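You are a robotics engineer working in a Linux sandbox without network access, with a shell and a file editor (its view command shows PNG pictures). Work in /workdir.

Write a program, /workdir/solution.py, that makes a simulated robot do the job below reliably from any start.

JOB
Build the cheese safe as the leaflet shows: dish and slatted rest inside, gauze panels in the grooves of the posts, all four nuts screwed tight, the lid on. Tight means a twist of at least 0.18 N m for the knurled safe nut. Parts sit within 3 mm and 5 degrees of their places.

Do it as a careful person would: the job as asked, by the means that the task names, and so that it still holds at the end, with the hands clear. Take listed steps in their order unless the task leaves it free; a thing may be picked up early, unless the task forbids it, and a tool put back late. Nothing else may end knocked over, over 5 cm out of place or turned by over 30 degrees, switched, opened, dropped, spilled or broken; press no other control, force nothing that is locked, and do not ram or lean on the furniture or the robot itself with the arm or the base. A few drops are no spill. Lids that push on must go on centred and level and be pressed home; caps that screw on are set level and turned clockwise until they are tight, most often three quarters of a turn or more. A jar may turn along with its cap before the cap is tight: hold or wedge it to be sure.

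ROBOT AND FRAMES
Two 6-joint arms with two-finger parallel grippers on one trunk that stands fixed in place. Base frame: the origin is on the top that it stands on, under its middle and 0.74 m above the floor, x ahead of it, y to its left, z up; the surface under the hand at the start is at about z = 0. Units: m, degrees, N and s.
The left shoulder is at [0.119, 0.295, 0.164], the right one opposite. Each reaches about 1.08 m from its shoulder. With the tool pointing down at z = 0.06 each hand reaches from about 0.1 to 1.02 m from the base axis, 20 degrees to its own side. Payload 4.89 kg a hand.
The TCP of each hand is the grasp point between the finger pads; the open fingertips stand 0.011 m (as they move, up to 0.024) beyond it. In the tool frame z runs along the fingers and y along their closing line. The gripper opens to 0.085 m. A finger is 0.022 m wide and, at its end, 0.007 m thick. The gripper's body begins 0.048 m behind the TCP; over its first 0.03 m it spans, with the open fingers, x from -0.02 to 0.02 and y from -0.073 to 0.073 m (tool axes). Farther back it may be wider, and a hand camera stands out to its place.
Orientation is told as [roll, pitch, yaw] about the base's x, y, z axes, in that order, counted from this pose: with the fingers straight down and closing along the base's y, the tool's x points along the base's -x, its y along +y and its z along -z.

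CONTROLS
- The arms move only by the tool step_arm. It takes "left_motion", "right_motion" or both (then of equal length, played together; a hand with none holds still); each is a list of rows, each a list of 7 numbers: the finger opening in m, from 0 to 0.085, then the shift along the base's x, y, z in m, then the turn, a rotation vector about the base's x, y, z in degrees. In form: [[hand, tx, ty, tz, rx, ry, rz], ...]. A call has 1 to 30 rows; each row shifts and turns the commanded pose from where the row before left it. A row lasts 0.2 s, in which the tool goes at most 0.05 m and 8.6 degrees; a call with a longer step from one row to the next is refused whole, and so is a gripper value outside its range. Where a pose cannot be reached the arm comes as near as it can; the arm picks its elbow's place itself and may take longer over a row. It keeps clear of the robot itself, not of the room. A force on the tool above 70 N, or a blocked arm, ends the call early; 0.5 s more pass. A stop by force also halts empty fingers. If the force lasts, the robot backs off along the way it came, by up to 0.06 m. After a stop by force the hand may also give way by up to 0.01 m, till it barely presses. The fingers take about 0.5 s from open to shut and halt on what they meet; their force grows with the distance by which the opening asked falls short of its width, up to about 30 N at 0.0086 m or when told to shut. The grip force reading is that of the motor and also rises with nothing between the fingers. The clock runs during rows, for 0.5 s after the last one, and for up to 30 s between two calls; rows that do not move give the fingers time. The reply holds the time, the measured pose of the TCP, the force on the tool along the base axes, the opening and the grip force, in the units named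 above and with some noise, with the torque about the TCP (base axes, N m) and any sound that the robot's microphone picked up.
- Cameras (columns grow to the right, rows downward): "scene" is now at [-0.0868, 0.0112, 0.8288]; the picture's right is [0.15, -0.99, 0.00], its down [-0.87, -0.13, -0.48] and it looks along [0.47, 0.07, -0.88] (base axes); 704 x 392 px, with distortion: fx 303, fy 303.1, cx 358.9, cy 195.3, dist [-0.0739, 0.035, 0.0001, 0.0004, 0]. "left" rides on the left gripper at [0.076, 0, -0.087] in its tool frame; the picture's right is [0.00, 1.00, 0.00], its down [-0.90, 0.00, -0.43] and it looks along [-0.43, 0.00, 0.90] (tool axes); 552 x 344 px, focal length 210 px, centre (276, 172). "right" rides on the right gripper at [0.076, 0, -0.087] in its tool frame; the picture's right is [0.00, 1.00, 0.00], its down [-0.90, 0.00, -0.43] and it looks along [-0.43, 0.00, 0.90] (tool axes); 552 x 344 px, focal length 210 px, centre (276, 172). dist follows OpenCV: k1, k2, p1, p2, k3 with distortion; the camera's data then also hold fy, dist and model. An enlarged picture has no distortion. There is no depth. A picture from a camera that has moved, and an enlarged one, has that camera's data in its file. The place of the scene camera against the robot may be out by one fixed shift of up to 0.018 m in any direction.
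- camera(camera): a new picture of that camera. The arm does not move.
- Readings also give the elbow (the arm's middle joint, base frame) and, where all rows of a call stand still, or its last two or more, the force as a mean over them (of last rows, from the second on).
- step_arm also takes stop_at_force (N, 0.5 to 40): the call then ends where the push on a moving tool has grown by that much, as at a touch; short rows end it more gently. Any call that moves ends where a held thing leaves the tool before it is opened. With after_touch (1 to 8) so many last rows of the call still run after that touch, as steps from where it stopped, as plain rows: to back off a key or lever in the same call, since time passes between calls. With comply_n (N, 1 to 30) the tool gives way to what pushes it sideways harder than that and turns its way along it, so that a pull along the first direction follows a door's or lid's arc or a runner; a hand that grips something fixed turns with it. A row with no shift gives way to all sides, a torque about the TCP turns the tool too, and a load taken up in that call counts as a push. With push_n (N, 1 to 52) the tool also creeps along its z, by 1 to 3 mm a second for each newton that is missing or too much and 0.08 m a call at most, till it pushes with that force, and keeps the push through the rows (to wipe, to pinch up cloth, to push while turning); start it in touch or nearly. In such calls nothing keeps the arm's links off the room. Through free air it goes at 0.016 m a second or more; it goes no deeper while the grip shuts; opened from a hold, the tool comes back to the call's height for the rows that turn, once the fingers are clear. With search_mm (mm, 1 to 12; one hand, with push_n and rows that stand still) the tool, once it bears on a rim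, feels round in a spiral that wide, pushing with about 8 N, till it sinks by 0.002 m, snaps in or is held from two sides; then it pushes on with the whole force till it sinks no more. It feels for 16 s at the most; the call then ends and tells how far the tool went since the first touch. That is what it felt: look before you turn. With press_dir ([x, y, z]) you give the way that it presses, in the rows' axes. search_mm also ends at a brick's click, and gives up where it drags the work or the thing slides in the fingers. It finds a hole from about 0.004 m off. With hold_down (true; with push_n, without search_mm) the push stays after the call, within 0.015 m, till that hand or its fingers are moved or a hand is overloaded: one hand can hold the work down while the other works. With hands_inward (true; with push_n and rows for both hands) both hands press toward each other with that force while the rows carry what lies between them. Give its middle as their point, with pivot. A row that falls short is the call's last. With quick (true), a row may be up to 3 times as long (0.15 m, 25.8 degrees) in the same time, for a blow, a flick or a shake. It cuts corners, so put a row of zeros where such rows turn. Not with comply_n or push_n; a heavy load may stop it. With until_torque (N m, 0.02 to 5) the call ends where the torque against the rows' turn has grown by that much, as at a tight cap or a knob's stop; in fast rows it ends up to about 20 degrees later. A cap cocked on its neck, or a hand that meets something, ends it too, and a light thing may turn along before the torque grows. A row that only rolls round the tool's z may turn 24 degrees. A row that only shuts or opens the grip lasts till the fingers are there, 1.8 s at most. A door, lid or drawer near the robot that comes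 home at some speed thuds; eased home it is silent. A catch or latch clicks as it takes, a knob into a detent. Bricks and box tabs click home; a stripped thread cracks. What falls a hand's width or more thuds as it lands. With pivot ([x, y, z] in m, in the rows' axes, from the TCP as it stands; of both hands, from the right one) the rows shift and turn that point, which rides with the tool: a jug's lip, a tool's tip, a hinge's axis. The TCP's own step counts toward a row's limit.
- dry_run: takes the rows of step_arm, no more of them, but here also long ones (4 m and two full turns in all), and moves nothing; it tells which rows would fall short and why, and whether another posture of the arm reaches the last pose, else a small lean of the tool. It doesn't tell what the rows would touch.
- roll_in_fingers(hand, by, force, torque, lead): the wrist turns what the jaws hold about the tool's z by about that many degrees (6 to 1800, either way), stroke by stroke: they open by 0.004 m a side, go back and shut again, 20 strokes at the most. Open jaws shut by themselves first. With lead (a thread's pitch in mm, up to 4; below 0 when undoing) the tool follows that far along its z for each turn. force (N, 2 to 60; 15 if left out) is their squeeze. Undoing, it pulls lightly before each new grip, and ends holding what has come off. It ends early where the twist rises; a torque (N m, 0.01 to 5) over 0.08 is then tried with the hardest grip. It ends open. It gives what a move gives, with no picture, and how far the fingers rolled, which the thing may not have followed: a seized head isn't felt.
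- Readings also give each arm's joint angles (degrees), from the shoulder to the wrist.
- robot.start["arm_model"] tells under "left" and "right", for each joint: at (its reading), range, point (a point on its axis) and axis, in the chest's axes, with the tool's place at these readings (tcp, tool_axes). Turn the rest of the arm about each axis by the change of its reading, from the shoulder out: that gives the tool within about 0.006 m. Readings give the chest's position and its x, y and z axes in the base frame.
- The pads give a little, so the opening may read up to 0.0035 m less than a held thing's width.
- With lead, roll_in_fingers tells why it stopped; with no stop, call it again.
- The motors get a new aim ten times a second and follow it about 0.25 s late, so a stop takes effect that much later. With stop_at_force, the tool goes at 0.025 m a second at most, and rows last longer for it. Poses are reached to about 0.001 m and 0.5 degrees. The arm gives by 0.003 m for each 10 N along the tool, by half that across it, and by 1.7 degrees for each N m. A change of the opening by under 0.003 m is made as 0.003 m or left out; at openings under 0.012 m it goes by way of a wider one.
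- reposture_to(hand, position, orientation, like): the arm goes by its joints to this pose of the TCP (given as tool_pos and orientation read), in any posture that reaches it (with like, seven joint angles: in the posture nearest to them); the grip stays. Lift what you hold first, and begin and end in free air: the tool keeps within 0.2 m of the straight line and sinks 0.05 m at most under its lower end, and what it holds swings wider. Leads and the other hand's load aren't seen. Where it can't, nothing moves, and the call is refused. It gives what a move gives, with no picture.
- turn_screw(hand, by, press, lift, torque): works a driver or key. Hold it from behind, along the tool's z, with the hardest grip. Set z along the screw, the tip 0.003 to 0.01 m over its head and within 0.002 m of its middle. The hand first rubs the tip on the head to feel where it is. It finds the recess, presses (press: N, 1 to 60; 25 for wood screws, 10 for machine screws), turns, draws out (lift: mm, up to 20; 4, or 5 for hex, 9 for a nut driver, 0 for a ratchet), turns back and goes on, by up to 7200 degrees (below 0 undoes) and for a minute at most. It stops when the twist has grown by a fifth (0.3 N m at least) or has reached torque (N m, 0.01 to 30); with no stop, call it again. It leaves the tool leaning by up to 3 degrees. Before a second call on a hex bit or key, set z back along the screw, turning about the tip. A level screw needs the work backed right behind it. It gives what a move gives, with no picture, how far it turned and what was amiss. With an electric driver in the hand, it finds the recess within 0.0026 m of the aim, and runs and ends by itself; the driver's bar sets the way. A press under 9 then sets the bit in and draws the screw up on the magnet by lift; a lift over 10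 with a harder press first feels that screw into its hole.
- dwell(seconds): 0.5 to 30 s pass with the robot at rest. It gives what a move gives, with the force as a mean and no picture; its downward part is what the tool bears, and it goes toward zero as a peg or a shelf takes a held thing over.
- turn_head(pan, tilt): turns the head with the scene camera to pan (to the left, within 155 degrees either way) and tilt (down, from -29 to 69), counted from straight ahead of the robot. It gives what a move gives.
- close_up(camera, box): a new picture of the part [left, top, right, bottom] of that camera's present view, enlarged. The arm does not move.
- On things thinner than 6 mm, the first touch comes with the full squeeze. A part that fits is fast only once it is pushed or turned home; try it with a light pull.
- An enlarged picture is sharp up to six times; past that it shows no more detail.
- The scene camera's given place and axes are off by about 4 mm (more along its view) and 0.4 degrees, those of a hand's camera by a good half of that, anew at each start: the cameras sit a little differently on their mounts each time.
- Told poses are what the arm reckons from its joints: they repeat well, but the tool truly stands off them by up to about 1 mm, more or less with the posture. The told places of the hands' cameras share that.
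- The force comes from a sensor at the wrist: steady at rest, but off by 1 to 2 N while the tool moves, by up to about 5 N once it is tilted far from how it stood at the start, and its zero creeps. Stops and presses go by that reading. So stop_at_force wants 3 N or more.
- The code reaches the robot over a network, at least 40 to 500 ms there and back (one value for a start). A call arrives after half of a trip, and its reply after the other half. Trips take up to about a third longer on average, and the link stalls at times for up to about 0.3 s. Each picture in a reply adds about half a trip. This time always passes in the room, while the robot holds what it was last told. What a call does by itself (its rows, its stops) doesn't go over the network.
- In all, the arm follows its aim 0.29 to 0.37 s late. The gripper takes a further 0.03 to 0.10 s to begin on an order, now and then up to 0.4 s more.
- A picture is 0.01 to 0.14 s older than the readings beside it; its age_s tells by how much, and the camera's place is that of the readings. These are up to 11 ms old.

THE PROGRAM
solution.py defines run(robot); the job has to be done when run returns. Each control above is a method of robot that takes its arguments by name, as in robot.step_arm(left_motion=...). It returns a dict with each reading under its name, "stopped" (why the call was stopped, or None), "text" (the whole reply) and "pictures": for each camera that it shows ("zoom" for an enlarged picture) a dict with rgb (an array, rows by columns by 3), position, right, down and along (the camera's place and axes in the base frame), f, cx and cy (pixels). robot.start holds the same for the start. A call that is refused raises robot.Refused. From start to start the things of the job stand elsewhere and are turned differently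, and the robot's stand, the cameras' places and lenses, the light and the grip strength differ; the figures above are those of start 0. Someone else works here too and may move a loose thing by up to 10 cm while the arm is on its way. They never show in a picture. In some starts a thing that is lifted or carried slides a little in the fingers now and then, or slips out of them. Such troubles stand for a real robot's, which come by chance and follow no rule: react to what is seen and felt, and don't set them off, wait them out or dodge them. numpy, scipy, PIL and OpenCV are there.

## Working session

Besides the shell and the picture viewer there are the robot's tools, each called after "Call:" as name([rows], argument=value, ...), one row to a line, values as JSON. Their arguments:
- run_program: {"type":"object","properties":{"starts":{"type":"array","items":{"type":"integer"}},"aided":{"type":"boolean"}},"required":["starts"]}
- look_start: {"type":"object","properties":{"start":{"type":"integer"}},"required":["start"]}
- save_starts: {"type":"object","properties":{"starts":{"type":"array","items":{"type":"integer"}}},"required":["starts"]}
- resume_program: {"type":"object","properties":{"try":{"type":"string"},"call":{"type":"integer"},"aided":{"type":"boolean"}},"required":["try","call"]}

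Start 0 reads:
clock: 0.0
left_tool_pos: [0.5093, 0.4833, 0.2837]
left_orientation: [-0.1, 0.1, 0.0]
left_force: [0.0, 0.0, 0.0]
left_torque: [0.0, 0.0, 0.0]
left_grip_width: 0.0852
left_grasp_force: 0.1
left_joint angles: [-25.2, -7.2, 0.0, 105.9, 98.6, 90.0, -25.2]
left_elbow: [0.015, 0.3911, 0.586]
right_tool_pos: [0.4739, -0.0229, 0.2782]
right_orientation: [0.0, 0.0, 0.0]
right_force: [0.0, 0.0, 0.0]
right_torque: [0.0, 0.0, 0.0]
right_grip_width: 0.0852
right_grasp_force: 0.1
right_joint angles: [30.3, 9.6, 0.0, 89.6, 99.2, 90.0, 30.3]
right_elbow: [0.118, -0.3779, 0.583]
chest position: [-0.0, -0.0001, 0.164]
chest axes: [[1.0, 0.0, 0.0], [0.0, 1.0, 0.0], [0.0, 0.0, 1.0]]
head pan, tilt: [8.8, 61.6]
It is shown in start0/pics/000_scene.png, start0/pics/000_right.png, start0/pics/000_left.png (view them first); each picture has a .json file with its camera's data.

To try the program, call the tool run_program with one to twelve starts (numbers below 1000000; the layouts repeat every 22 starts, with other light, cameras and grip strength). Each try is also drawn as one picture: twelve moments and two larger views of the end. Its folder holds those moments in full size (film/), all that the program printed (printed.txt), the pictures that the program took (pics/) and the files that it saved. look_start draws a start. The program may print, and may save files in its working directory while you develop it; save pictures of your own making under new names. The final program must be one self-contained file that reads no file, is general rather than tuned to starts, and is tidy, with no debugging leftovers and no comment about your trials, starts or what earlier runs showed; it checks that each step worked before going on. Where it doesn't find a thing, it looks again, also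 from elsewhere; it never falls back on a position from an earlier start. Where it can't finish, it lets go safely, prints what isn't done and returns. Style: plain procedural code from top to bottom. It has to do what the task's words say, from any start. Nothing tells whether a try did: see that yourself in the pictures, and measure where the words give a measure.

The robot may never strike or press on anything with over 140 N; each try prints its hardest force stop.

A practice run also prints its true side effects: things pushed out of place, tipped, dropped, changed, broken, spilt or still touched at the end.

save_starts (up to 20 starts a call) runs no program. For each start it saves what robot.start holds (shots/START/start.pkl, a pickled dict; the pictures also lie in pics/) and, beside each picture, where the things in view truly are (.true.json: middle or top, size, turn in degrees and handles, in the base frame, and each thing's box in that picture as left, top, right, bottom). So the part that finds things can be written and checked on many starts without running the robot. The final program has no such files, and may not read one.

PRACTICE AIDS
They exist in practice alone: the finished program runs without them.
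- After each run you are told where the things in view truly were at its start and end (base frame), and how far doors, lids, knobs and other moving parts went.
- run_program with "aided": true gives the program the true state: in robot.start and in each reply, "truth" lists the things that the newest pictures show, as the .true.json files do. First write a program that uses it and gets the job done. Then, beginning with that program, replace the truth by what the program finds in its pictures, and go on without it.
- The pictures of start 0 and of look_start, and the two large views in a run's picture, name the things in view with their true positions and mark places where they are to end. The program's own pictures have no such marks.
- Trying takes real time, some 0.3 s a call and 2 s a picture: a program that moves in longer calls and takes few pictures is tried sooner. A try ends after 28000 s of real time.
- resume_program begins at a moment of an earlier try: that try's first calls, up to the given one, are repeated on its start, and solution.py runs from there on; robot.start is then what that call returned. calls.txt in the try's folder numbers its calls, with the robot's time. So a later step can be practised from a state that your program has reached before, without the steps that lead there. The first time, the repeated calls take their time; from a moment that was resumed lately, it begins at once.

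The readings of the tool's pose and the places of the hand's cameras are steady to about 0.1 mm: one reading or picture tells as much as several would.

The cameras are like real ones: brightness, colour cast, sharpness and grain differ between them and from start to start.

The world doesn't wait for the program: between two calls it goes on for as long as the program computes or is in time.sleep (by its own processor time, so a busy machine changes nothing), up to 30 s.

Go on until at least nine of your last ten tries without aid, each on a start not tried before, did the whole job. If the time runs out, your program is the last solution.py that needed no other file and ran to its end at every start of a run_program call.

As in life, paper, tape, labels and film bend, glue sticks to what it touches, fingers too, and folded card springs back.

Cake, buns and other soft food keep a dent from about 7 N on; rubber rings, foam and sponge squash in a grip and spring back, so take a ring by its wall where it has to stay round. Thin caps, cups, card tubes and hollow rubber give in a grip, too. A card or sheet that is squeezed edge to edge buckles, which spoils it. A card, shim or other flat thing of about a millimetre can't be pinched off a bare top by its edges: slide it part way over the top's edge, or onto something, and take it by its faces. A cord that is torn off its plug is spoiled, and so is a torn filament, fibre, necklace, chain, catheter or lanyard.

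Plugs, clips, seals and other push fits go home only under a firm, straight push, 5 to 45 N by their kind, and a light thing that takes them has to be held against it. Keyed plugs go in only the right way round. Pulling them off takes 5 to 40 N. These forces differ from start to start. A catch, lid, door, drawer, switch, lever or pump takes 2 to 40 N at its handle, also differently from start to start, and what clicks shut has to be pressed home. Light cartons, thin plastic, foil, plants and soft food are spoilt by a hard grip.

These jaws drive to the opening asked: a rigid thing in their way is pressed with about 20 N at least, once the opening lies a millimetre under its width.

```bash
cd /workdir; ls -laR . | head -50; cat start0/pics/*.json; nproc; free -g; python3 -V
```

```text
.:
total 16
drwxr-xr-x  4 agent agent 4096 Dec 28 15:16 .
drwxr-xr-x 22 root  root  4096 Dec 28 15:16 ..
drwxr-xr-x  2 agent agent 4096 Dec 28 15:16 pics
drwxr-xr-x  3 agent agent 4096 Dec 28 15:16 start0

./pics:
total 8
drwxr-xr-x 2 agent agent 4096 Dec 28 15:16 .
drwxr-xr-x 4 agent agent 4096 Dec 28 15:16 ..

./start0:
total 12
drwxr-xr-x 3 agent agent 4096 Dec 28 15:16 .
drwxr-xr-x 4 agent agent 4096 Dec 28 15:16 ..
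drwxr-xr-x 2 agent agent 4096 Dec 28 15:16 pics

./start0/pics:
total 1032
drwxr-xr-x 2 agent agent   4096 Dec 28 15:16 .
drwxr-xr-x 3 agent agent   4096 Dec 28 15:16 ..
-rw-r--r-- 1 agent agent    193 Jan  1  1970 000_left.json
-rw-r--r-- 1 agent agent 301062 Jan  1  1970 000_left.png
-rw-r--r-- 1 agent agent    198 Jan  1  1970 000_right.json
-rw-r--r-- 1 agent agent 249761 Jan  1  1970 000_right.png
-rw-r--r-- 1 agent agent    276 Jan  1  1970 000_scene.json
-rw-r--r-- 1 agent agent 480474 Jan  1  1970 000_scene.png
{"position": [0.4342, 0.4835, 0.3712], "right": [0.0007, 1.0, -0.0015], "down": [0.9039, 0.0, 0.4277], "along": [0.4277, -0.0017, -0.9039], "f": 210.3, "cx": 276.0, "cy": 172.0, "age_s": 0.019}{"position": [0.3991, -0.0229, 0.3653], "right": [0.0016, 1.0, -0.0005], "down": [0.9028, -0.0012, 0.4299], "along": [0.4299, -0.0011, -0.9028], "f": 210.3, "cx": 276.0, "cy": 172.0, "age_s": 0.032}{"position": [-0.0868, 0.0112, 0.8288], "right": [0.1521, -0.9884, 0.0], "down": [-0.8691, -0.1338, -0.4762], "along": [0.4706, 0.0724, -0.8794], "f": 303.0, "cx": 358.9, "cy": 195.3, "fy": 303.1, "dist": [-0.0739, 0.035, 0.0001, 0.0004, 0], "model": "radial", "age_s": 0.047}2
               total        used        free      shared  buff/cache   available
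Mem:               3           0           3           0           0           3
Swap:              0           0           0
Python 3.13.15
```

View /workdir/start0/pics/000_scene.png

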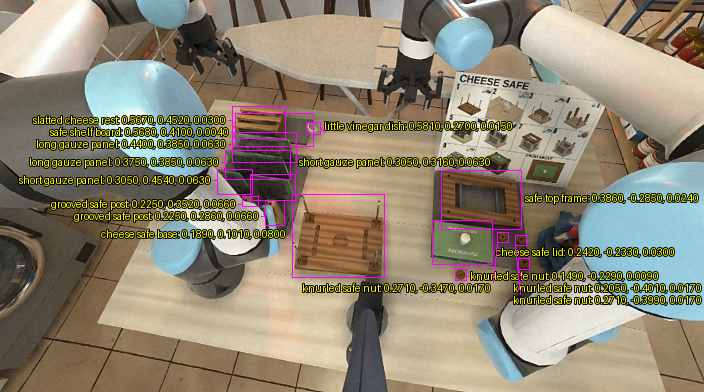

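View /workdir/start0/pics/000_right.png

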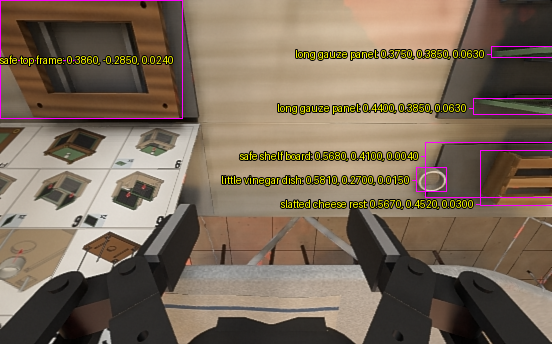

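View /workdir/start0/pics/000_left.png

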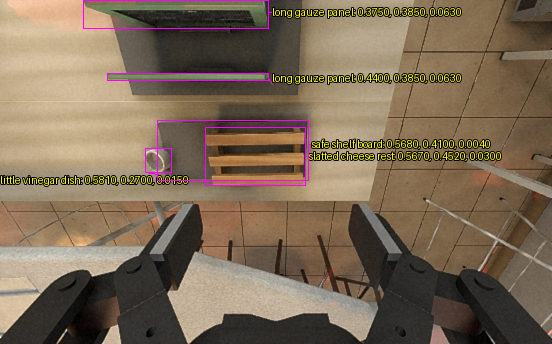

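Call:
save_starts(starts=[0,1,2,3,4,5,6,7,8,9,10,11,12,13,14,15,16,17,18,19])

```text
shots/0: start.pkl, pics/000_scene.true.json, pics/000_right.true.json, pics/000_left.true.json
shots/1: start.pkl, pics/000_scene.true.json, pics/000_right.true.json, pics/000_left.true.json
shots/2: start.pkl, pics/000_scene.true.json, pics/000_right.true.json, pics/000_left.true.json
shots/3: start.pkl, pics/000_scene.true.json, pics/000_right.true.json, pics/000_left.true.json
shots/4: start.pkl, pics/000_scene.true.json, pics/000_right.true.json, pics/000_left.true.json
shots/5: start.pkl, pics/000_scene.true.json, pics/000_right.true.json, pics/000_left.true.json
shots/6: start.pkl, pics/000_scene.true.json, pics/000_right.true.json, pics/000_left.true.json
shots/7: start.pkl, pics/000_scene.true.json, pics/000_right.true.json, pics/000_left.true.json
shots/8: start.pkl, pics/000_scene.true.json, pics/000_right.true.json, pics/000_left.true.json
shots/9: start.pkl, pics/000_scene.true.json, pics/000_right.true.json, pics/000_left.true.json
shots/10: start.pkl, pics/000_scene.true.json, pics/000_right.true.json, pics/000_left.true.json
shots/11: start.pkl, pics/000_scene.true.json, pics/000_right.true.json, pics/000_left.true.json
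shots/12: start.pkl, pics/000_scene.true.json, pics/000_right.true.json, pics/000_left.true.json
shots/13: start.pkl, pics/000_scene.true.json, pics/000_right.true.json, pics/000_left.true.json
shots/14: start.pkl, pics/000_scene.true.json, pics/000_right.true.json, pics/000_left.true.json
shots/15: start.pkl, pics/000_scene.true.json, pics/000_right.true.json, pics/000_left.true.json
shots/16: start.pkl, pics/000_scene.true.json, pics/000_right.true.json, pics/000_left.true.json
shots/17: start.pkl, pics/000_scene.true.json, pics/000_right.true.json, pics/000_left.true.json
shots/18: start.pkl, pics/000_scene.true.json, pics/000_right.true.json, pics/000_left.true.json
shots/19: start.pkl, pics/000_scene.true.json, pics/000_right.true.json, pics/000_left.true.json
```

Call:
look_start(start=1)

```text
clock: 0.0
left_tool_pos: [0.5883, 0.3807, 0.3413]
left_orientation: [0.1, 0.0, 0.0]
left_force: [0.0, 0.0, 0.0]
left_torque: [0.0, 0.0, 0.0]
left_grip_width: 0.0851
left_grasp_force: 0.1
left_joint angles: [-10.4, 2.8, 0.0, 88.0, 90.8, 90.1, -10.4]
left_elbow: [0.0811, 0.417, 0.589]
right_tool_pos: [0.5486, -0.1146, 0.3283]
right_orientation: [0.0, 0.1, 0.0]
right_force: [0.0, 0.0, 0.0]
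right_torque: [0.0, 0.0, 0.0]
right_grip_width: 0.0851
right_grasp_force: 0.1
right_joint angles: [18.5, 9.4, 0.0, 82.5, 91.8, 90.0, 18.6]
right_elbow: [0.1229, -0.3909, 0.5831]
chest position: [0.0002, 0.0001, 0.1639]
chest axes: [[1.0, 0.0, 0.0], [0.0, 1.0, 0.0], [0.0, 0.0, 1.0]]
pictures: runs/002_start1/pics/000_scene.png, runs/002_start1/pics/000_right.png, runs/002_start1/pics/000_left.png
```

```bash
cd /workdir; cat shots/0/pics/000_scene.true.json; echo; ls shots/0 shots/0/pics; python3 -c "
import pickle
d=pickle.load(open('shots/0/start.pkl','rb'))
for k,v in d.items():
    if k=='pictures':
        for c,p in v.items(): print(c,{a:(b if a!='rgb' else b.shape) for a,b in p.items()})
    else: print(k,repr(v))
"; pip list 2>/dev/null
```

```text
{"time_s": 0.0, "things": [{"name": "cheese safe base", "centre": [0.189, 0.101, 0.08], "size": [0.23, 0.164, 0.159], "yaw": -86.0, "tilt": 0, "foot_top_z": [0.0, 0.159], "box": [292, 194, 384, 277]}, {"name": "grooved safe post", "centre": [0.225, 0.352, 0.066], "size": [0.024, 0.024, 0.116], "yaw": 90.0, "tilt": 0, "foot_top_z": [0.008, 0.124], "box": [242, 196, 258, 206]}, {"name": "grooved safe post", "centre": [0.225, 0.286, 0.066], "size": [0.024, 0.024, 0.116], "yaw": 90.0, "tilt": 0, "foot_top_z": [0.008, 0.124], "box": [265, 200, 284, 225]}, {"name": "long gauze panel", "centre": [0.375, 0.385, 0.063], "size": [0.175, 0.006, 0.109], "yaw": -90.0, "tilt": 0, "foot_top_z": [0.008, 0.117], "box": [225, 150, 290, 179]}, {"name": "long gauze panel", "centre": [0.44, 0.385, 0.063], "size": [0.175, 0.006, 0.109], "yaw": -90.0, "tilt": 0, "foot_top_z": [0.008, 0.117], "box": [232, 132, 296, 162]}, {"name": "short gauze panel", "centre": [0.305, 0.454, 0.063], "size": [0.109, 0.006, 0.109], "yaw": -90.0, "tilt": 0, "foot_top_z":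 [0.008, 0.117], "box": [217, 169, 252, 194]}, {"name": "short gauze panel", "centre": [0.305, 0.316, 0.063], "size": [0.109, 0.006, 0.109], "yaw": -90.0, "tilt": 0, "foot_top_z": [0.008, 0.117], "box": [250, 174, 295, 200]}, {"name": "little vinegar dish", "centre": [0.581, 0.27, 0.015], "size": [0.042, 0.042, 0.019], "yaw": -147.0, "tilt": 17, "foot_top_z": [-0.003, 0.032], "box": [306, 122, 320, 134]}, {"name": "slatted cheese rest", "centre": [0.567, 0.452, 0.03], "size": [0.156, 0.09, 0.044], "yaw": -89.0, "tilt": 0, "foot_top_z": [0.008, 0.052], "box": [232, 106, 285, 138]}, {"name": "safe top frame", "centre": [0.386, -0.285, 0.024], "size": [0.226, 0.16, 0.012], "yaw": -90.0, "tilt": 0, "foot_top_z": [0.018, 0.03], "box": [441, 170, 521, 229]}, {"name": "cheese safe lid", "centre": [0.242, -0.233, 0.03], "size": [0.162, 0.102, 0.044], "yaw": -90.0, "tilt": 0, "foot_top_z": [0.008, 0.052], "box": [432, 220, 492, 264]}, {"name": "knurled safe nut", "centre": [0.149, -0.229, 0.009], "size": [0.027, 0.027, 0.017], "yaw": 124.0, "tilt": 0, "foot_top_z": [0.0, 0.017], "box": [455, 269, 466, 280]}, {"name": "knurled safe nut", "centre": [0.205, -0.401, 0.017], "size": [0.027, 0.027, 0.017], "yaw": 96.0, "tilt": 0, "foot_top_z": [0.008, 0.025], "box": [518, 258, 529, 269]}, {"name": "knurled safe nut", "centre": [0.271, -0.347, 0.017], "size": [0.027, 0.027, 0.017], "yaw": -90.0, "tilt": 0, "foot_top_z": [0.008, 0.025], "box": [497, 232, 508, 242]}, {"name": "knurled safe nut", "centre": [0.271, -0.399, 0.017], "size": [0.027, 0.027, 0.017], "yaw": -90.0, "tilt": 0, "foot_top_z": [0.008, 0.025], "box": [515, 235, 526, 245]}, {"name": "safe shelf board", "centre": [0.568, 0.41, 0.004], "size": [0.26, 0.11, 0.008], "yaw": -89.0, "tilt": 0, "foot_top_z": [0.0, 0.008], "box":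 [235, 113, 313, 146]}]}
shots/0:
pics
start.pkl

shots/0/pics:
000_left.json
000_left.png
000_left.true.json
000_right.json
000_right.png
000_right.true.json
000_scene.json
000_scene.png
000_scene.true.json
stopped None
text 'clock: 0.0\nleft_tool_pos: [0.5093, 0.4833, 0.2837]\nleft_orientation: [-0.1, 0.1, 0.0]\nleft_force: [0.0, 0.0, 0.0]\nleft_torque: [0.0, 0.0, 0.0]\nleft_grip_width: 0.0852\nleft_grasp_force: 0.1\nleft_joint angles: [-25.2, -7.2, 0.0, 105.9, 98.6, 90.0, -25.2]\nleft_elbow: [0.015, 0.3911, 0.586]\nright_tool_pos: [0.4739, -0.0229, 0.2782]\nright_orientation: [0.0, 0.0, 0.0]\nright_force: [0.0, 0.0, 0.0]\nright_torque: [0.0, 0.0, 0.0]\nright_grip_width: 0.0852\nright_grasp_force: 0.1\nright_joint angles: [30.3, 9.6, 0.0, 89.6, 99.2, 90.0, 30.3]\nright_elbow: [0.118, -0.3779, 0.583]\nchest position: [-0.0, -0.0001, 0.164]\nchest axes: [[1.0, 0.0, 0.0], [0.0, 1.0, 0.0], [0.0, 0.0, 1.0]]\nhead pan, tilt: [8.8, 61.6]'
clock 0.0
left_tool_pos [0.5093, 0.4833, 0.2837]
left_orientation [-0.1, 0.1, 0.0]
left_force [0.0, 0.0, 0.0]
left_torque [0.0, 0.0, 0.0]
left_grip_width 0.0852
left_grasp_force 0.1
left_joint angles [-25.2, -7.2, 0.0, 105.9, 98.6, 90.0, -25.2]
left_elbow [0.015, 0.3911, 0.586]
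right_tool_pos [0.4739, -0.0229, 0.2782]
right_orientation [0.0, 0.0, 0.0]
right_force [0.0, 0.0, 0.0]
right_torque [0.0, 0.0, 0.0]
right_grip_width 0.0852
right_grasp_force 0.1
right_joint angles [30.3, 9.6, 0.0, 89.6, 99.2, 90.0, 30.3]
right_elbow [0.118, -0.3779, 0.583]
chest position [-0.0, -0.0001, 0.164]
chest axes [[1.0, 0.0, 0.0], [0.0, 1.0, 0.0], [0.0, 0.0, 1.0]]
head pan, tilt [8.8, 61.6]
scene {'position': array([-0.0868,  0.0112,  0.8288]), 'right': array([ 0.1521, -0.9884,  0.    ]), 'down': array([-0.8691, -0.1338, -0.4762]), 'along': array([ 0.4706,  0.0724, -0.8794]), 'f': 303.0, 'cx': 358.9, 'cy': 195.3, 'fy': 303.1, 'dist': array([-0.0739,  0.035 ,  0.0001,  0.0004,  0.    ]), 'model': 'radial', 'age_s': 0.047, 'rgb': (392, 704, 3)}
right {'position': array([ 0.3991, -0.0229,  0.3653]), 'right': array([ 1.6e-03,  1.0e+00, -5.0e-04]), 'down': array([ 0.9028, -0.0012,  0.4299]), 'along': array([ 0.4299, -0.0011, -0.9028]), 'f': 210.3, 'cx': 276.0, 'cy': 172.0, 'age_s': 0.032, 'rgb': (344, 552, 3)}
left {'position': array([0.4342, 0.4835, 0.3712]), 'right': array([ 7.0e-04,  1.0e+00, -1.5e-03]), 'down': array([0.9039, 0.    , 0.4277]), 'along': array([ 0.4277, -0.0017, -0.9039]), 'f': 210.3, 'cx': 276.0, 'cy': 172.0, 'age_s': 0.019, 'rgb': (344, 552, 3)}
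arm_model {'left': {'at': [-25.21, -7.19, 0.0, 105.92, 98.59, 89.98, -25.18], 'range': [[-170.0, 170.0], [-95.0, 112.0], [0.0, 0.0], [2.0, 164.0], [-66.0, 273.0], [-170.0, 170.0], [-175.0, 175.0]], 'point': [[0.06, 0.42, 0.0], [0.1188, 0.2951, 0.0], [0.1188, 0.2951, 0.0], [0.0149, 0.391, 0.4217], [0.3654, 0.556, 0.3622], [0.4195, 0.4411, 0.3622], [0.5098, 0.4836, 0.2619]], 'axis': [[0.0, 0.0, -1.0], [-0.4259, 0.9048, 0.0], [0.0, 0.0, 0.0], [-0.4259, 0.9048, 0.0], [0.4259, -0.9048, 0.0], [0.9048, 0.4259, -0.0025], [0.0022, 0.0013, 1.0]], 'slides': [False, False, False, False, False, False, False], 'tcp': [0.5095, 0.4834, 0.1199], 'tool_axes': [[-1.0, -0.0004, 0.0022], [-0.0004, 1.0, -0.0013], [-0.0022, -0.0013, -1.0]]}, 'right': {'at': [30.3, 9.59, 0.0, 89.62, 99.22, 90.01, 30.33], 'range': [[-170.0, 170.0], [-95.0, 112.0], [0.0, 0.0], [2.0, 164.0], [-66.0, 273.0], [-170.0, 170.0], [-175.0, 175.0]], 'point': [[0.06, -0.42, 0.0], [-0.0096, -0.3009, 0.0], [-0.0096, -0.3009, 0.0], [0.1176, -0.3782, 0.4191], [0.4517, -0.183, 0.3563], [0.3876, -0.0733, 0.3563], [0.474, -0.0229, 0.2563]], 'axis': [[0.0, 0.0, 1.0], [-0.5045, 0.8634, 0.0], [0.0, 0.0, 0.0], [-0.5045, 0.8634, 0.0], [0.5045, -0.8634, 0.0], [-0.8634, -0.5045, -0.0001], [0.0001, -0.0001, -1.0]], 'slides': [False, False, False, False, False, False, False], 'tcp': [0.474, -0.0229, 0.1143], 'tool_axes': [[-1.0, 0.0005, -0.0001], [0.0005, 1.0, -0.0001], [0.0001, -0.0001, -1.0]]}}
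```

View /workdir/runs/002_start1/pics/000_scene.png

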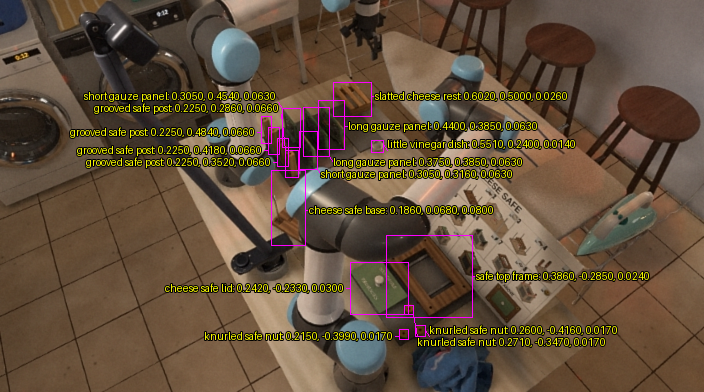

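```bash
cd /workdir; cat > tab.py <<'E'
import json,glob,pickle,sys,collections
allb=collections.defaultdict(list)
for s in range(22):
    try: d=pickle.load(open(f'shots/{s}/start.pkl','rb'))
    except: continue
    seen={}
    for c in ['scene','left','right']:
        for t in json.load(open(f'shots/{s}/pics/000_{c}.true.json'))['things']:
            seen[(t['name'],tuple(t['centre']))]=t
    p=d['pictures']['scene']
    print(s,'L',d['left_tool_pos'],d['left_orientation'],'R',d['right_tool_pos'],d['right_orientation'],'cam',p['position'],p['along'],p['f'],p['rgb'].shape,d.get('head pan, tilt'),d['pictures']['left']['f'],d['pictures']['left']['rgb'].shape)
    for k,t in seen.items(): allb[t['name']].append((s,t))
for n,l in allb.items():
    print(n)
    c=collections.defaultdict(list)
    for s,t in l: c[(tuple(t['centre']),tuple(t['size']),t['yaw'],t['tilt'])].append(s)
    for k,v in c.items(): print('   ',k,v)
E
python3 tab.py
```

```text
0 L [0.5093, 0.4833, 0.2837] [-0.1, 0.1, 0.0] R [0.4739, -0.0229, 0.2782] [0.0, 0.0, 0.0] cam [-0.0868  0.0112  0.8288] [ 0.4706  0.0724 -0.8794] 303.0 (392, 704, 3) [8.8, 61.6] 210.3 (344, 552, 3)
1 L [0.5883, 0.3807, 0.3413] [0.1, 0.0, 0.0] R [0.5486, -0.1146, 0.3283] [0.0, 0.1, 0.0] cam [-0.1519 -0.7371  1.3226] [ 0.3214  0.5044 -0.8014] 472.6 (392, 704, 3) None 210.3 (344, 552, 3)
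2 L [0.6535, 0.282, 0.272] [0.0, 0.0, 0.0] R [0.6533, -0.2822, 0.2716] [0.0, 0.0, 0.0] cam [-0.0924  0.0371  0.8316] [ 0.4459  0.2446 -0.861 ] 273.4 (392, 704, 3) [28.7, 59.4] 210.3 (344, 552, 3)
3 L [0.5274, 0.4404, 0.2782] [0.0, 0.0, 0.0] R [0.5983, -0.066, 0.2636] [0.0, 0.0, 0.0] cam [-0.0476 -0.7185  1.3484] [ 0.2697  0.4876 -0.8304] 488.4 (392, 704, 3) None 210.3 (344, 552, 3)
4 L [0.2754, 0.274, 0.2778] [0.0, 0.0, 0.0] R [0.5606, -0.0089, 0.2545] [0.0, 0.0, 0.0] cam [ 0.0489 -0.8349  0.7299] [ 0.2631  0.7291 -0.6318] 491.5 (392, 704, 3) None 210.3 (344, 552, 3)
5 L [0.6379, 0.4074, 0.3421] [0.0, -0.2, 0.2] R [0.5301, -0.1828, 0.3173] [0.1, 0.0, 0.0] cam [ 0.1012 -0.6602  1.0392] [ 0.2425  0.5395 -0.8063] 335.3 (392, 704, 3) None 210.3 (344, 552, 3)
6 L [0.6337, 0.4195, 0.2771] [-0.1, 0.1, 0.2] R [0.5589, -0.0518, 0.3129] [0.0, 0.0, 0.0] cam [-0.2643  0.5545  0.8979] [ 0.567  -0.4044 -0.7176] 475.3 (392, 704, 3) None 210.3 (344, 552, 3)
7 L [0.5558, 0.5275, 0.3533] [0.0, 0.0, 0.0] R [0.557, -0.0684, 0.3333] [0.0, 0.0, 0.0] cam [ 0.1192 -0.6228  0.9728] [ 0.2407  0.5935 -0.768 ] 335.1 (392, 704, 3) None 210.3 (344, 552, 3)
8 L [0.5822, 0.4155, 0.3253] [0.0, 0.0, 0.0] R [0.5577, -0.0635, 0.3366] [0.0, 0.0, 0.0] cam [-0.4223  0.9136  1.55  ] [ 0.4469 -0.458  -0.7684] 491.5 (392, 704, 3) None 210.3 (344, 552, 3)
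9 L [0.6187, 0.3196, 0.3243] [-0.1, 0.0, -0.1] R [0.5307, -0.1813, 0.3535] [0.1, 0.0, 0.1] cam [ 0.062  -0.9273  0.7459] [ 0.3654  0.7002 -0.6134] 416.2 (392, 704, 3) None 210.3 (344, 552, 3)
10 L [0.2621, 0.2867, 0.2503] [0.0, 0.1, 0.1] R [0.4753, -0.0066, 0.2732] [0.0, 0.0, 0.0] cam [ 0.1635 -0.8263  0.7021] [ 0.1937  0.771  -0.6067] 491.5 (392, 704, 3) None 210.3 (344, 552, 3)
11 L [0.5423, 0.2981, 0.3523] [0.0, 0.0, 0.0] R [0.5348, -0.1688, 0.3249] [0.1, 0.0, 0.1] cam [ 0.1582 -1.0088  0.393 ] [ 0.2741  0.9182 -0.2858] 491.5 (392, 704, 3) None 210.3 (344, 552, 3)
12 L [0.5531, 0.4626, 0.337] [0.0, 0.0, 0.0] R [0.3889, 0.0056, 0.3475] [0.0, 0.0, -0.1] cam [ 0.0619 -0.9124  0.5548] [ 0.318   0.8412 -0.4374] 482.2 (392, 704, 3) None 210.3 (344, 552, 3)
13 L [0.4658, 0.496, 0.3426] [0.0, 0.0, 0.0] R [0.4715, 0.0526, 0.2786] [0.0, -0.2, 0.1] cam [-0.0222 -0.8324  0.5544] [ 0.3538  0.8286 -0.4338] 469.1 (392, 704, 3) None 210.3 (344, 552, 3)
14 L [0.4679, 0.5936, 0.2754] [0.0, 0.0, 0.0] R [0.3866, 0.0401, 0.3437] [0.0, 0.0, -0.1] cam [-0.0922  0.0205  0.8261] [ 0.4241  0.128  -0.8965] 292.4 (392, 704, 3) [16.8, 63.7] 210.3 (344, 552, 3)
15 L [0.53, 0.1847, 0.3512] [0.0, 0.0, 0.0] R [0.5701, -0.2685, 0.3124] [0.1, 0.0, 0.0] cam [-0.0872 -0.0067  0.8281] [ 0.4647 -0.0427 -0.8844] 283.4 (392, 704, 3) [-5.2, 62.2] 210.3 (344, 552, 3)
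16 L [0.5136, 0.3365, 0.3338] [0.0, 0.0, 0.0] R [0.6138, -0.1967, 0.2872] [0.1, 0.0, 0.0] cam [-0.1629 -0.7856  1.2993] [ 0.397   0.4468 -0.8017] 490.8 (392, 704, 3) None 210.3 (344, 552, 3)
17 L [0.5973, 0.2701, 0.3284] [-0.1, -0.2, -0.2] R [0.6655, -0.2817, 0.2931] [0.0, 0.0, 0.0] cam [-0.0995 -0.0172  0.8202] [ 0.3486 -0.099  -0.932 ] 245.4 (392, 704, 3) [-15.9, 68.8] 210.3 (344, 552, 3)
18 L [0.2823, 0.267, 0.3388] [0.0, 0.0, 0.0] R [0.3867, 0.0356, 0.3266] [0.0, 0.0, 0.3] cam [ 0.056  -0.8449  0.7256] [ 0.3287  0.7377 -0.5897] 441.0 (392, 704, 3) None 210.3 (344, 552, 3)
19 L [0.5512, 0.1055, 0.3391] [0.0, 0.0, 0.0] R [0.6118, -0.2814, 0.288] [0.0, 0.0, 0.0] cam [-0.4328 -1.0231  1.4989] [ 0.4416  0.4724 -0.7628] 491.5 (392, 704, 3) None 210.3 (344, 552, 3)
cheese safe base
    ((0.189, 0.101, 0.08), (0.23, 0.164, 0.159), -86.0, 0) [0]
    ((0.186, 0.068, 0.08), (0.23, 0.164, 0.159), -67.0, 0) [1]
    ((0.21, 0.177, 0.08), (0.23, 0.164, 0.159), -27.0, 0) [2]
    ((0.201, 0.06, 0.08), (0.23, 0.164, 0.159), 99.0, 0) [3]
    ((0.196, 0.146, 0.08), (0.23, 0.164, 0.159), 82.0, 0) [4]
    ((0.215, 0.055, 0.08), (0.23, 0.164, 0.159), -102.0, 0) [5]
    ((0.192, 0.049, 0.08), (0.23, 0.164, 0.159), 93.0, 0) [6]
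    ((0.212, 0.044, 0.08), (0.23, 0.164, 0.159), 88.0, 0) [8]
    ((0.201, 0.023, 0.08), (0.23, 0.164, 0.159), 116.0, 0) [9]
    ((0.211, 0.13, 0.08), (0.23, 0.164, 0.159), 81.0, 0) [10]
    ((0.194, -0.01, 0.08), (0.23, 0.164, 0.159), -176.0, 0) [11]
    ((0.167, 0.071, 0.08), (0.23, 0.164, 0.159), -102.0, 0) [12]
    ((0.251, 0.161, 0.08), (0.23, 0.164, 0.159), -124.0, 0) [13]
    ((0.224, 0.12, 0.08), (0.23, 0.164, 0.159), 59.0, 0) [14]
    ((0.216, -0.039, 0.08), (0.23, 0.164, 0.159), 122.0, 0) [15]
    ((0.209, 0.025, 0.08), (0.23, 0.164, 0.159), -36.0, 0) [16]
    ((0.191, -0.056, 0.08), (0.23, 0.164, 0.159), 179.0, 0) [17]
    ((0.192, 0.136, 0.08), (0.23, 0.164, 0.159), -97.0, 0) [18]
    ((0.293, -0.094, 0.08), (0.23, 0.164, 0.159), 155.0, 0) [19]
grooved safe post
    ((0.225, 0.352, 0.066), (0.024, 0.024, 0.116), 90.0, 0) [0, 1, 6, 11]
    ((0.225, 0.286, 0.066), (0.024, 0.024, 0.116), 90.0, 0) [0, 1, 6, 11]
    ((0.225, 0.484, 0.066), (0.024, 0.024, 0.116), 90.0, 0) [1, 6, 11]
    ((0.225, 0.418, 0.066), (0.024, 0.024, 0.116), 90.0, 0) [1, 6, 11]
    ((0.225, 0.584, 0.066), (0.024, 0.024, 0.116), 90.0, 0) [2, 14]
    ((0.225, 0.518, 0.066), (0.024, 0.024, 0.116), 90.0, 0) [2, 14]
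    ((0.275, 0.484, 0.066), (0.024, 0.024, 0.116), 90.0, 0) [3, 8]
    ((0.275, 0.418, 0.066), (0.024, 0.024, 0.116), 90.0, 0) [3, 8]
    ((0.275, 0.352, 0.066), (0.024, 0.024, 0.116), 90.0, 0) [3, 8]
    ((0.275, 0.286, 0.066), (0.024, 0.024, 0.116), 90.0, 0) [3, 8]
    ((0.275, 0.534, 0.066), (0.024, 0.024, 0.116), 90.0, 0) [4, 7, 18]
    ((0.275, 0.468, 0.066), (0.024, 0.024, 0.116), 90.0, 0) [4, 7, 18]
    ((0.275, 0.402, 0.066), (0.024, 0.024, 0.116), 90.0, 0) [4, 7, 18]
    ((0.275, 0.336, 0.066), (0.024, 0.024, 0.116), 90.0, 0) [4, 7, 18]
    ((0.275, 0.434, 0.066), (0.024, 0.024, 0.116), 90.0, 0) [5, 9, 16]
    ((0.275, 0.368, 0.066), (0.024, 0.024, 0.116), 90.0, 0) [5, 9, 16]
    ((0.275, 0.302, 0.066), (0.024, 0.024, 0.116), 90.0, 0) [5, 9, 16]
    ((0.275, 0.236, 0.066), (0.024, 0.024, 0.116), 90.0, 0) [5, 9, 16]
    ((0.275, 0.584, 0.066), (0.024, 0.024, 0.116), 90.0, 0) [10]
    ((0.275, 0.518, 0.066), (0.024, 0.024, 0.116), 90.0, 0) [10]
    ((0.275, 0.452, 0.066), (0.024, 0.024, 0.116), 90.0, 0) [10]
    ((0.275, 0.386, 0.066), (0.024, 0.024, 0.116), 90.0, 0) [10]
    ((0.225, 0.534, 0.066), (0.024, 0.024, 0.116), 90.0, 0) [12]
    ((0.225, 0.468, 0.066), (0.024, 0.024, 0.116), 90.0, 0) [12]
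    ((0.225, 0.402, 0.066), (0.024, 0.024, 0.116), 90.0, 0) [12]
    ((0.225, 0.336, 0.066), (0.024, 0.024, 0.116), 90.0, 0) [12]
    ((0.225, 0.452, 0.066), (0.024, 0.024, 0.116), 90.0, 0) [13, 14]
    ((0.225, 0.386, 0.066), (0.024, 0.024, 0.116), 90.0, 0) [13, 14]
    ((0.275, 0.384, 0.066), (0.024, 0.024, 0.116), 90.0, 0) [15]
    ((0.275, 0.318, 0.066), (0.024, 0.024, 0.116), 90.0, 0) [15]
    ((0.275, 0.252, 0.066), (0.024, 0.024, 0.116), 90.0, 0) [15]
    ((0.275, 0.186, 0.066), (0.024, 0.024, 0.116), 90.0, 0) [15]
    ((0.225, 0.368, 0.066), (0.024, 0.024, 0.116), 90.0, 0) [17]
    ((0.225, 0.302, 0.066), (0.024, 0.024, 0.116), 90.0, 0) [17]
    ((0.225, 0.236, 0.066), (0.024, 0.024, 0.116), 90.0, 0) [17]
    ((0.225, 0.384, 0.066), (0.024, 0.024, 0.116), 90.0, 0) [19]
    ((0.225, 0.318, 0.066), (0.024, 0.024, 0.116), 90.0, 0) [19]
    ((0.225, 0.252, 0.066), (0.024, 0.024, 0.116), 90.0, 0) [19]
    ((0.225, 0.186, 0.066), (0.024, 0.024, 0.116), 90.0, 0) [19]
long gauze panel
    ((0.375, 0.385, 0.063), (0.175, 0.006, 0.109), -90.0, 0) [0, 1, 6, 11]
    ((0.44, 0.385, 0.063), (0.175, 0.006, 0.109), -90.0, 0) [0, 1, 6, 11]
    ((0.375, 0.485, 0.063), (0.175, 0.006, 0.109), -90.0, 0) [2, 13, 14]
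    ((0.44, 0.485, 0.063), (0.175, 0.006, 0.109), -90.0, 0) [2, 13, 14]
    ((0.425, 0.385, 0.063), (0.175, 0.006, 0.109), -90.0, 0) [3, 8]
    ((0.49, 0.385, 0.063), (0.175, 0.006, 0.109), -90.0, 0) [3, 8]
    ((0.425, 0.435, 0.063), (0.175, 0.006, 0.109), -90.0, 0) [4, 7, 18]
    ((0.49, 0.435, 0.063), (0.175, 0.006, 0.109), -90.0, 0) [4, 7, 18]
    ((0.425, 0.335, 0.063), (0.175, 0.006, 0.109), -90.0, 0) [5, 9, 16]
    ((0.49, 0.335, 0.063), (0.175, 0.006, 0.109), -90.0, 0) [5, 9, 16]
    ((0.425, 0.485, 0.063), (0.175, 0.006, 0.109), -90.0, 0) [10]
    ((0.49, 0.485, 0.063), (0.175, 0.006, 0.109), -90.0, 0) [10]
    ((0.375, 0.435, 0.063), (0.175, 0.006, 0.109), -90.0, 0) [12]
    ((0.44, 0.435, 0.063), (0.175, 0.006, 0.109), -90.0, 0) [12]
    ((0.425, 0.285, 0.063), (0.175, 0.006, 0.109), -90.0, 0) [15]
    ((0.49, 0.285, 0.063), (0.175, 0.006, 0.109), -90.0, 0) [15]
    ((0.375, 0.335, 0.063), (0.175, 0.006, 0.109), -90.0, 0) [17]
    ((0.44, 0.335, 0.063), (0.175, 0.006, 0.109), -90.0, 0) [17]
    ((0.375, 0.285, 0.063), (0.175, 0.006, 0.109), -90.0, 0) [19]
    ((0.44, 0.285, 0.063), (0.175, 0.006, 0.109), -90.0, 0) [19]
short gauze panel
    ((0.305, 0.454, 0.063), (0.109, 0.006, 0.109), -90.0, 0) [0, 1, 6, 11]
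    ((0.305, 0.316, 0.063), (0.109, 0.006, 0.109), -90.0, 0) [0, 1, 6, 11]
    ((0.305, 0.554, 0.063), (0.109, 0.006, 0.109), -90.0, 0) [2, 13, 14]
    ((0.305, 0.416, 0.063), (0.109, 0.006, 0.109), -90.0, 0) [2, 13, 14]
    ((0.355, 0.454, 0.063), (0.109, 0.006, 0.109), -90.0, 0) [3, 8]
    ((0.355, 0.316, 0.063), (0.109, 0.006, 0.109), -90.0, 0) [3, 8]
    ((0.355, 0.504, 0.063), (0.109, 0.006, 0.109), -90.0, 0) [4, 7, 18]
    ((0.355, 0.366, 0.063), (0.109, 0.006, 0.109), -90.0, 0) [4, 7, 18]
    ((0.355, 0.404, 0.063), (0.109, 0.006, 0.109), -90.0, 0) [5, 9, 16]
    ((0.355, 0.266, 0.063), (0.109, 0.006, 0.109), -90.0, 0) [5, 9, 16]
    ((0.355, 0.554, 0.063), (0.109, 0.006, 0.109), -90.0, 0) [10]
    ((0.355, 0.416, 0.063), (0.109, 0.006, 0.109), -90.0, 0) [10]
    ((0.305, 0.504, 0.063), (0.109, 0.006, 0.109), -90.0, 0) [12]
    ((0.305, 0.366, 0.063), (0.109, 0.006, 0.109), -90.0, 0) [12]
    ((0.355, 0.354, 0.063), (0.109, 0.006, 0.109), -90.0, 0) [15]
    ((0.355, 0.216, 0.063), (0.109, 0.006, 0.109), -90.0, 0) [15]
    ((0.305, 0.404, 0.063), (0.109, 0.006, 0.109), -90.0, 0) [17]
    ((0.305, 0.266, 0.063), (0.109, 0.006, 0.109), -90.0, 0) [17]
    ((0.305, 0.354, 0.063), (0.109, 0.006, 0.109), -90.0, 0) [19]
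    ((0.305, 0.216, 0.063), (0.109, 0.006, 0.109), -90.0, 0) [19]
little vinegar dish
    ((0.581, 0.27, 0.015), (0.042, 0.042, 0.019), -147.0, 17) [0]
    ((0.551, 0.24, 0.014), (0.042, 0.042, 0.019), 110.0, 14) [1]
    ((0.562, 0.373, 0.018), (0.042, 0.042, 0.019), 34.0, 0) [2]
    ((0.635, 0.269, 0.018), (0.042, 0.042, 0.019), -9.0, 0) [3]
    ((0.618, 0.343, 0.018), (0.042, 0.042, 0.019), 3.0, 0) [4]
    ((0.636, 0.251, 0.018), (0.042, 0.042, 0.019), -103.0, 0) [5]
    ((0.542, 0.299, 0.018), (0.042, 0.042, 0.019), 124.0, 0) [6]
    ((0.607, 0.298, 0.018), (0.042, 0.042, 0.019), 68.0, 0) [7]
    ((0.581, 0.27, 0.018), (0.042, 0.042, 0.019), 28.0, 0) [8]
    ((0.644, 0.26, 0.018), (0.042, 0.042, 0.019), -96.0, 0) [9]
    ((0.596, 0.342, 0.014), (0.042, 0.042, 0.019), 166.0, 16) [10]
    ((0.606, 0.246, 0.014), (0.042, 0.042, 0.019), -132.0, 15) [11]
    ((0.6, 0.366, 0.018), (0.042, 0.042, 0.019), 94.0, 0) [12]
    ((0.566, 0.367, 0.018), (0.042, 0.042, 0.019), 29.0, 0) [13]
    ((0.595, 0.341, 0.018), (0.042, 0.042, 0.019), 24.0, 0) [14]
    ((0.563, 0.163, 0.018), (0.042, 0.042, 0.019), 159.0, 0) [15]
    ((0.624, 0.193, 0.014), (0.042, 0.042, 0.019), -49.0, 14) [16]
    ((0.608, 0.222, 0.018), (0.042, 0.042, 0.019), -58.0, 0) [17]
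    ((0.617, 0.346, 0.018), (0.042, 0.042, 0.019), -118.0, 0) [18]
    ((0.583, 0.165, 0.018), (0.042, 0.042, 0.019), 176.0, 0) [19]
slatted cheese rest
    ((0.567, 0.452, 0.03), (0.156, 0.09, 0.044), -89.0, 0) [0]
    ((0.602, 0.5, 0.026), (0.156, 0.09, 0.044), 86.0, 3) [1]
    ((0.576, 0.61, 0.022), (0.156, 0.09, 0.044), 140.0, 0) [2]
    ((0.65, 0.484, 0.026), (0.156, 0.09, 0.044), -117.0, 3) [3]
    ((0.632, 0.477, 0.03), (0.156, 0.09, 0.044), 117.0, 0) [4]
    ((0.626, 0.422, 0.03), (0.156, 0.09, 0.044), 100.0, 0) [5]
    ((0.595, 0.425, 0.03), (0.156, 0.09, 0.044), 93.0, 0) [6]
    ((0.622, 0.446, 0.03), (0.156, 0.09, 0.044), 93.0, 0) [7]
    ((0.624, 0.4, 0.03), (0.156, 0.09, 0.044), 106.0, 0) [8]
    ((0.617, 0.424, 0.026), (0.156, 0.09, 0.044), -65.0, 3) [9]
    ((0.638, 0.572, 0.026), (0.156, 0.09, 0.044), 64.0, 3) [10]
    ((0.571, 0.403, 0.03), (0.156, 0.09, 0.044), 100.0, 0) [11]
    ((0.554, 0.484, 0.03), (0.156, 0.09, 0.044), -92.0, 0) [12]
    ((0.601, 0.56, 0.027), (0.156, 0.09, 0.044), 107.0, 7) [13]
    ((0.563, 0.453, 0.03), (0.156, 0.09, 0.044), 91.0, 0) [14]
    ((0.627, 0.386, 0.026), (0.156, 0.09, 0.044), -31.0, 3) [15]
    ((0.627, 0.381, 0.03), (0.156, 0.09, 0.044), -98.0, 0) [16]
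    ((0.591, 0.423, 0.026), (0.156, 0.09, 0.044), -103.0, 3) [17]
    ((0.622, 0.565, 0.026), (0.156, 0.09, 0.044), 17.0, 3) [18]
    ((0.577, 0.284, 0.03), (0.156, 0.09, 0.044), 83.0, 0) [19]
safe top frame
    ((0.386, -0.285, 0.024), (0.226, 0.16, 0.012), -90.0, 0) [0, 1, 6, 11]
    ((0.386, -0.185, 0.024), (0.226, 0.16, 0.012), -90.0, 0) [2, 13, 14]
    ((0.436, -0.285, 0.024), (0.226, 0.16, 0.012), -90.0, 0) [3, 8]
    ((0.436, -0.235, 0.024), (0.226, 0.16, 0.012), -90.0, 0) [4, 7, 18]
    ((0.436, -0.335, 0.024), (0.226, 0.16, 0.012), -90.0, 0) [5, 9, 16]
    ((0.436, -0.185, 0.024), (0.226, 0.16, 0.012), -90.0, 0) [10]
    ((0.386, -0.235, 0.024), (0.226, 0.16, 0.012), -90.0, 0) [12]
    ((0.436, -0.385, 0.024), (0.226, 0.16, 0.012), -90.0, 0) [15]
    ((0.386, -0.335, 0.024), (0.226, 0.16, 0.012), -90.0, 0) [17]
    ((0.386, -0.385, 0.024), (0.226, 0.16, 0.012), -90.0, 0) [19]
cheese safe lid
    ((0.242, -0.233, 0.03), (0.162, 0.102, 0.044), -90.0, 0) [0, 1, 6, 11]
    ((0.242, -0.133, 0.03), (0.162, 0.102, 0.044), -90.0, 0) [2, 13, 14]
    ((0.292, -0.233, 0.03), (0.162, 0.102, 0.044), -90.0, 0) [3, 8]
    ((0.292, -0.183, 0.03), (0.162, 0.102, 0.044), -90.0, 0) [4, 7, 18]
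    ((0.292, -0.283, 0.03), (0.162, 0.102, 0.044), -90.0, 0) [5, 9, 16]
    ((0.292, -0.133, 0.03), (0.162, 0.102, 0.044), -90.0, 0) [10]
    ((0.242, -0.183, 0.03), (0.162, 0.102, 0.044), -90.0, 0) [12]
    ((0.292, -0.333, 0.03), (0.162, 0.102, 0.044), -90.0, 0) [15]
    ((0.242, -0.283, 0.03), (0.162, 0.102, 0.044), -90.0, 0) [17]
    ((0.242, -0.333, 0.03), (0.162, 0.102, 0.044), -90.0, 0) [19]
knurled safe nut
    ((0.149, -0.229, 0.009), (0.027, 0.027, 0.017), 124.0, 0) [0]
    ((0.205, -0.401, 0.017), (0.027, 0.027, 0.017), 96.0, 0) [0]
    ((0.271, -0.347, 0.017), (0.027, 0.027, 0.017), -90.0, 0) [0, 1, 6, 11]
    ((0.271, -0.399, 0.017), (0.027, 0.027, 0.017), -90.0, 0) [0]
    ((0.215, -0.399, 0.017), (0.027, 0.027, 0.017), -90.0, 0) [1]
    ((0.26, -0.416, 0.017), (0.027, 0.027, 0.017), 38.0, 0) [1]
    ((0.146, -0.157, 0.009), (0.027, 0.027, 0.017), -39.0, 0) [2]
    ((0.215, -0.299, 0.017), (0.027, 0.027, 0.017), -90.0, 0) [2, 13]
    ((0.271, -0.247, 0.017), (0.027, 0.027, 0.017), -90.0, 0) [2]
    ((0.255, -0.331, 0.012), (0.027, 0.027, 0.017), -58.0, 50) [2]
    ((0.265, -0.399, 0.017), (0.027, 0.027, 0.017), -90.0, 0) [3]
    ((0.321, -0.347, 0.017), (0.027, 0.027, 0.017), -90.0, 0) [3, 8]
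    ((0.321, -0.399, 0.017), (0.027, 0.027, 0.017), -90.0, 0) [3]
    ((0.265, -0.349, 0.017), (0.027, 0.027, 0.017), -90.0, 0) [4]
    ((0.419, -0.089, 0.01), (0.027, 0.027, 0.017), 127.0, 8) [4]
    ((0.309, -0.379, 0.012), (0.027, 0.027, 0.017), 11.0, 50) [4]
    ((0.21, -0.43, 0.009), (0.027, 0.027, 0.017), -160.0, 0) [5]
    ((0.277, -0.421, 0.017), (0.027, 0.027, 0.017), 100.0, 0) [5]
    ((0.321, -0.397, 0.017), (0.027, 0.027, 0.017), -90.0, 0) [5, 9, 16]
    ((0.089, -0.274, 0.009), (0.027, 0.027, 0.017), -4.0, 0) [6]
    ((0.176, -0.392, 0.009), (0.027, 0.027, 0.017), 153.0, 0) [6]
    ((0.246, -0.356, 0.017), (0.027, 0.027, 0.017), 89.0, 0) [7]
    ((0.321, -0.297, 0.017), (0.027, 0.027, 0.017), -90.0, 0) [7]
    ((0.321, -0.349, 0.017), (0.027, 0.027, 0.017), -90.0, 0) [7]
    ((0.064, -0.219, 0.009), (0.027, 0.027, 0.017), -147.0, 0) [8]
    ((0.241, -0.394, 0.017), (0.027, 0.027, 0.017), -30.0, 0) [8]
    ((0.23, -0.46, 0.01), (0.027, 0.027, 0.017), 58.0, 8) [9]
    ((0.321, -0.449, 0.017), (0.027, 0.027, 0.017), -90.0, 0) [9, 16]
    ((0.15, -0.145, 0.009), (0.027, 0.027, 0.017), 36.0, 0) [10]
    ((0.244, -0.313, 0.017), (0.027, 0.027, 0.017), -121.0, 0) [10]
    ((0.313, -0.253, 0.017), (0.027, 0.027, 0.017), 44.0, 0) [10]
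    ((0.401, -0.136, 0.009), (0.027, 0.027, 0.017), 173.0, 0) [11]
    ((0.225, -0.342, 0.017), (0.027, 0.027, 0.017), -102.0, 0) [12]
    ((0.271, -0.297, 0.017), (0.027, 0.027, 0.017), -90.0, 0) [12]
    ((0.271, -0.349, 0.017), (0.027, 0.027, 0.017), -90.0, 0) [12]
    ((0.197, -0.255, 0.017), (0.027, 0.027, 0.017), 10.0, 0) [13]
    ((0.256, -0.248, 0.017), (0.027, 0.027, 0.017), 43.0, 0) [13]
    ((0.271, -0.299, 0.017), (0.027, 0.027, 0.017), -90.0, 0) [13]
    ((0.079, -0.22, 0.009), (0.027, 0.027, 0.017), -10.0, 0) [14]
    ((0.204, -0.335, 0.013), (0.027, 0.027, 0.017), -4.0, 90) [14]
    ((0.37, -0.34, 0.013), (0.027, 0.027, 0.017), 180.0, 90) [14]
    ((0.39, -0.236, 0.009), (0.027, 0.027, 0.017), 86.0, 0) [15]
    ((0.321, -0.499, 0.017), (0.027, 0.027, 0.017), -90.0, 0) [15]
    ((0.234, -0.479, 0.01), (0.027, 0.027, 0.017), 87.0, 8) [16]
    ((0.162, -0.219, 0.009), (0.027, 0.027, 0.017), -120.0, 0) [18]
    ((0.259, -0.361, 0.017), (0.027, 0.027, 0.017), -39.0, 0) [18]
    ((0.44, -0.09, 0.01), (0.027, 0.027, 0.017), 63.0, 8) [18]
    ((0.191, -0.494, 0.017), (0.027, 0.027, 0.017), -124.0, 0) [19]
    ((0.271, -0.447, 0.017), (0.027, 0.027, 0.017), -90.0, 0) [19]
    ((0.271, -0.499, 0.017), (0.027, 0.027, 0.017), -90.0, 0) [19]
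safe shelf board
    ((0.568, 0.41, 0.004), (0.26, 0.11, 0.008), -89.0, 0) [0]
    ((0.54, 0.485, 0.004), (0.26, 0.11, 0.008), -90.0, 0) [13]
    ((0.556, 0.314, 0.004), (0.26, 0.11, 0.008), -87.0, 0) [17]
cheese safe leaflet
    ((0.581, -0.267, 0.133), (0.42, 0.193, 0.265), -89.0, 0) [2]
    ((0.634, -0.325, 0.133), (0.42, 0.193, 0.265), -90.0, 0) [7]
    ((0.577, -0.36, 0.133), (0.42, 0.193, 0.265), -90.0, 0) [11]
    ((0.629, -0.433, 0.133), (0.42, 0.193, 0.265), -89.0, 0) [15]
    ((0.577, -0.41, 0.133), (0.42, 0.193, 0.265), -90.0, 0) [17]
linen napkinTraceback (most recent call last):
  File "/workdir/tab.py", line 16, in <module>
    for s,t in l: c[(tuple(t['centre']),tuple(t['size']),t['yaw'],t['tilt'])].append(s)
                                              ~^^^^^^^^
KeyError: 'size'
```

Call:
save_starts(starts=[20,21,22,23,24,25,26,27,28,29,30,31,32,33,34,35,36,37,38,39])

```text
shots/20: start.pkl, pics/000_scene.true.json, pics/000_right.true.json, pics/000_left.true.json
shots/21: start.pkl, pics/000_scene.true.json, pics/000_right.true.json, pics/000_left.true.json
shots/22: start.pkl, pics/000_scene.true.json, pics/000_right.true.json, pics/000_left.true.json
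shots/23: start.pkl, pics/000_scene.true.json, pics/000_right.true.json, pics/000_left.true.json
shots/24: start.pkl, pics/000_scene.true.json, pics/000_right.true.json, pics/000_left.true.json
shots/25: start.pkl, pics/000_scene.true.json, pics/000_right.true.json, pics/000_left.true.json
shots/26: start.pkl, pics/000_scene.true.json, pics/000_right.true.json, pics/000_left.true.json
shots/27: start.pkl, pics/000_scene.true.json, pics/000_right.true.json, pics/000_left.true.json
shots/28: start.pkl, pics/000_scene.true.json, pics/000_right.true.json, pics/000_left.true.json
shots/29: start.pkl, pics/000_scene.true.json, pics/000_right.true.json, pics/000_left.true.json
shots/30: start.pkl, pics/000_scene.true.json, pics/000_right.true.json, pics/000_left.true.json
shots/31: start.pkl, pics/000_scene.true.json, pics/000_right.true.json, pics/000_left.true.json
shots/32: start.pkl, pics/000_scene.true.json, pics/000_right.true.json, pics/000_left.true.json
shots/33: start.pkl, pics/000_scene.true.json, pics/000_right.true.json, pics/000_left.true.json
shots/34: start.pkl, pics/000_scene.true.json, pics/000_right.true.json, pics/000_left.true.json
shots/35: start.pkl, pics/000_scene.true.json, pics/000_right.true.json, pics/000_left.true.json
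shots/36: start.pkl, pics/000_scene.true.json, pics/000_right.true.json, pics/000_left.true.json
shots/37: start.pkl, pics/000_scene.true.json, pics/000_right.true.json, pics/000_left.true.json
shots/38: start.pkl, pics/000_scene.true.json, pics/000_right.true.json, pics/000_left.true.json
shots/39: start.pkl, pics/000_scene.true.json, pics/000_right.true.json, pics/000_left.true.json
```

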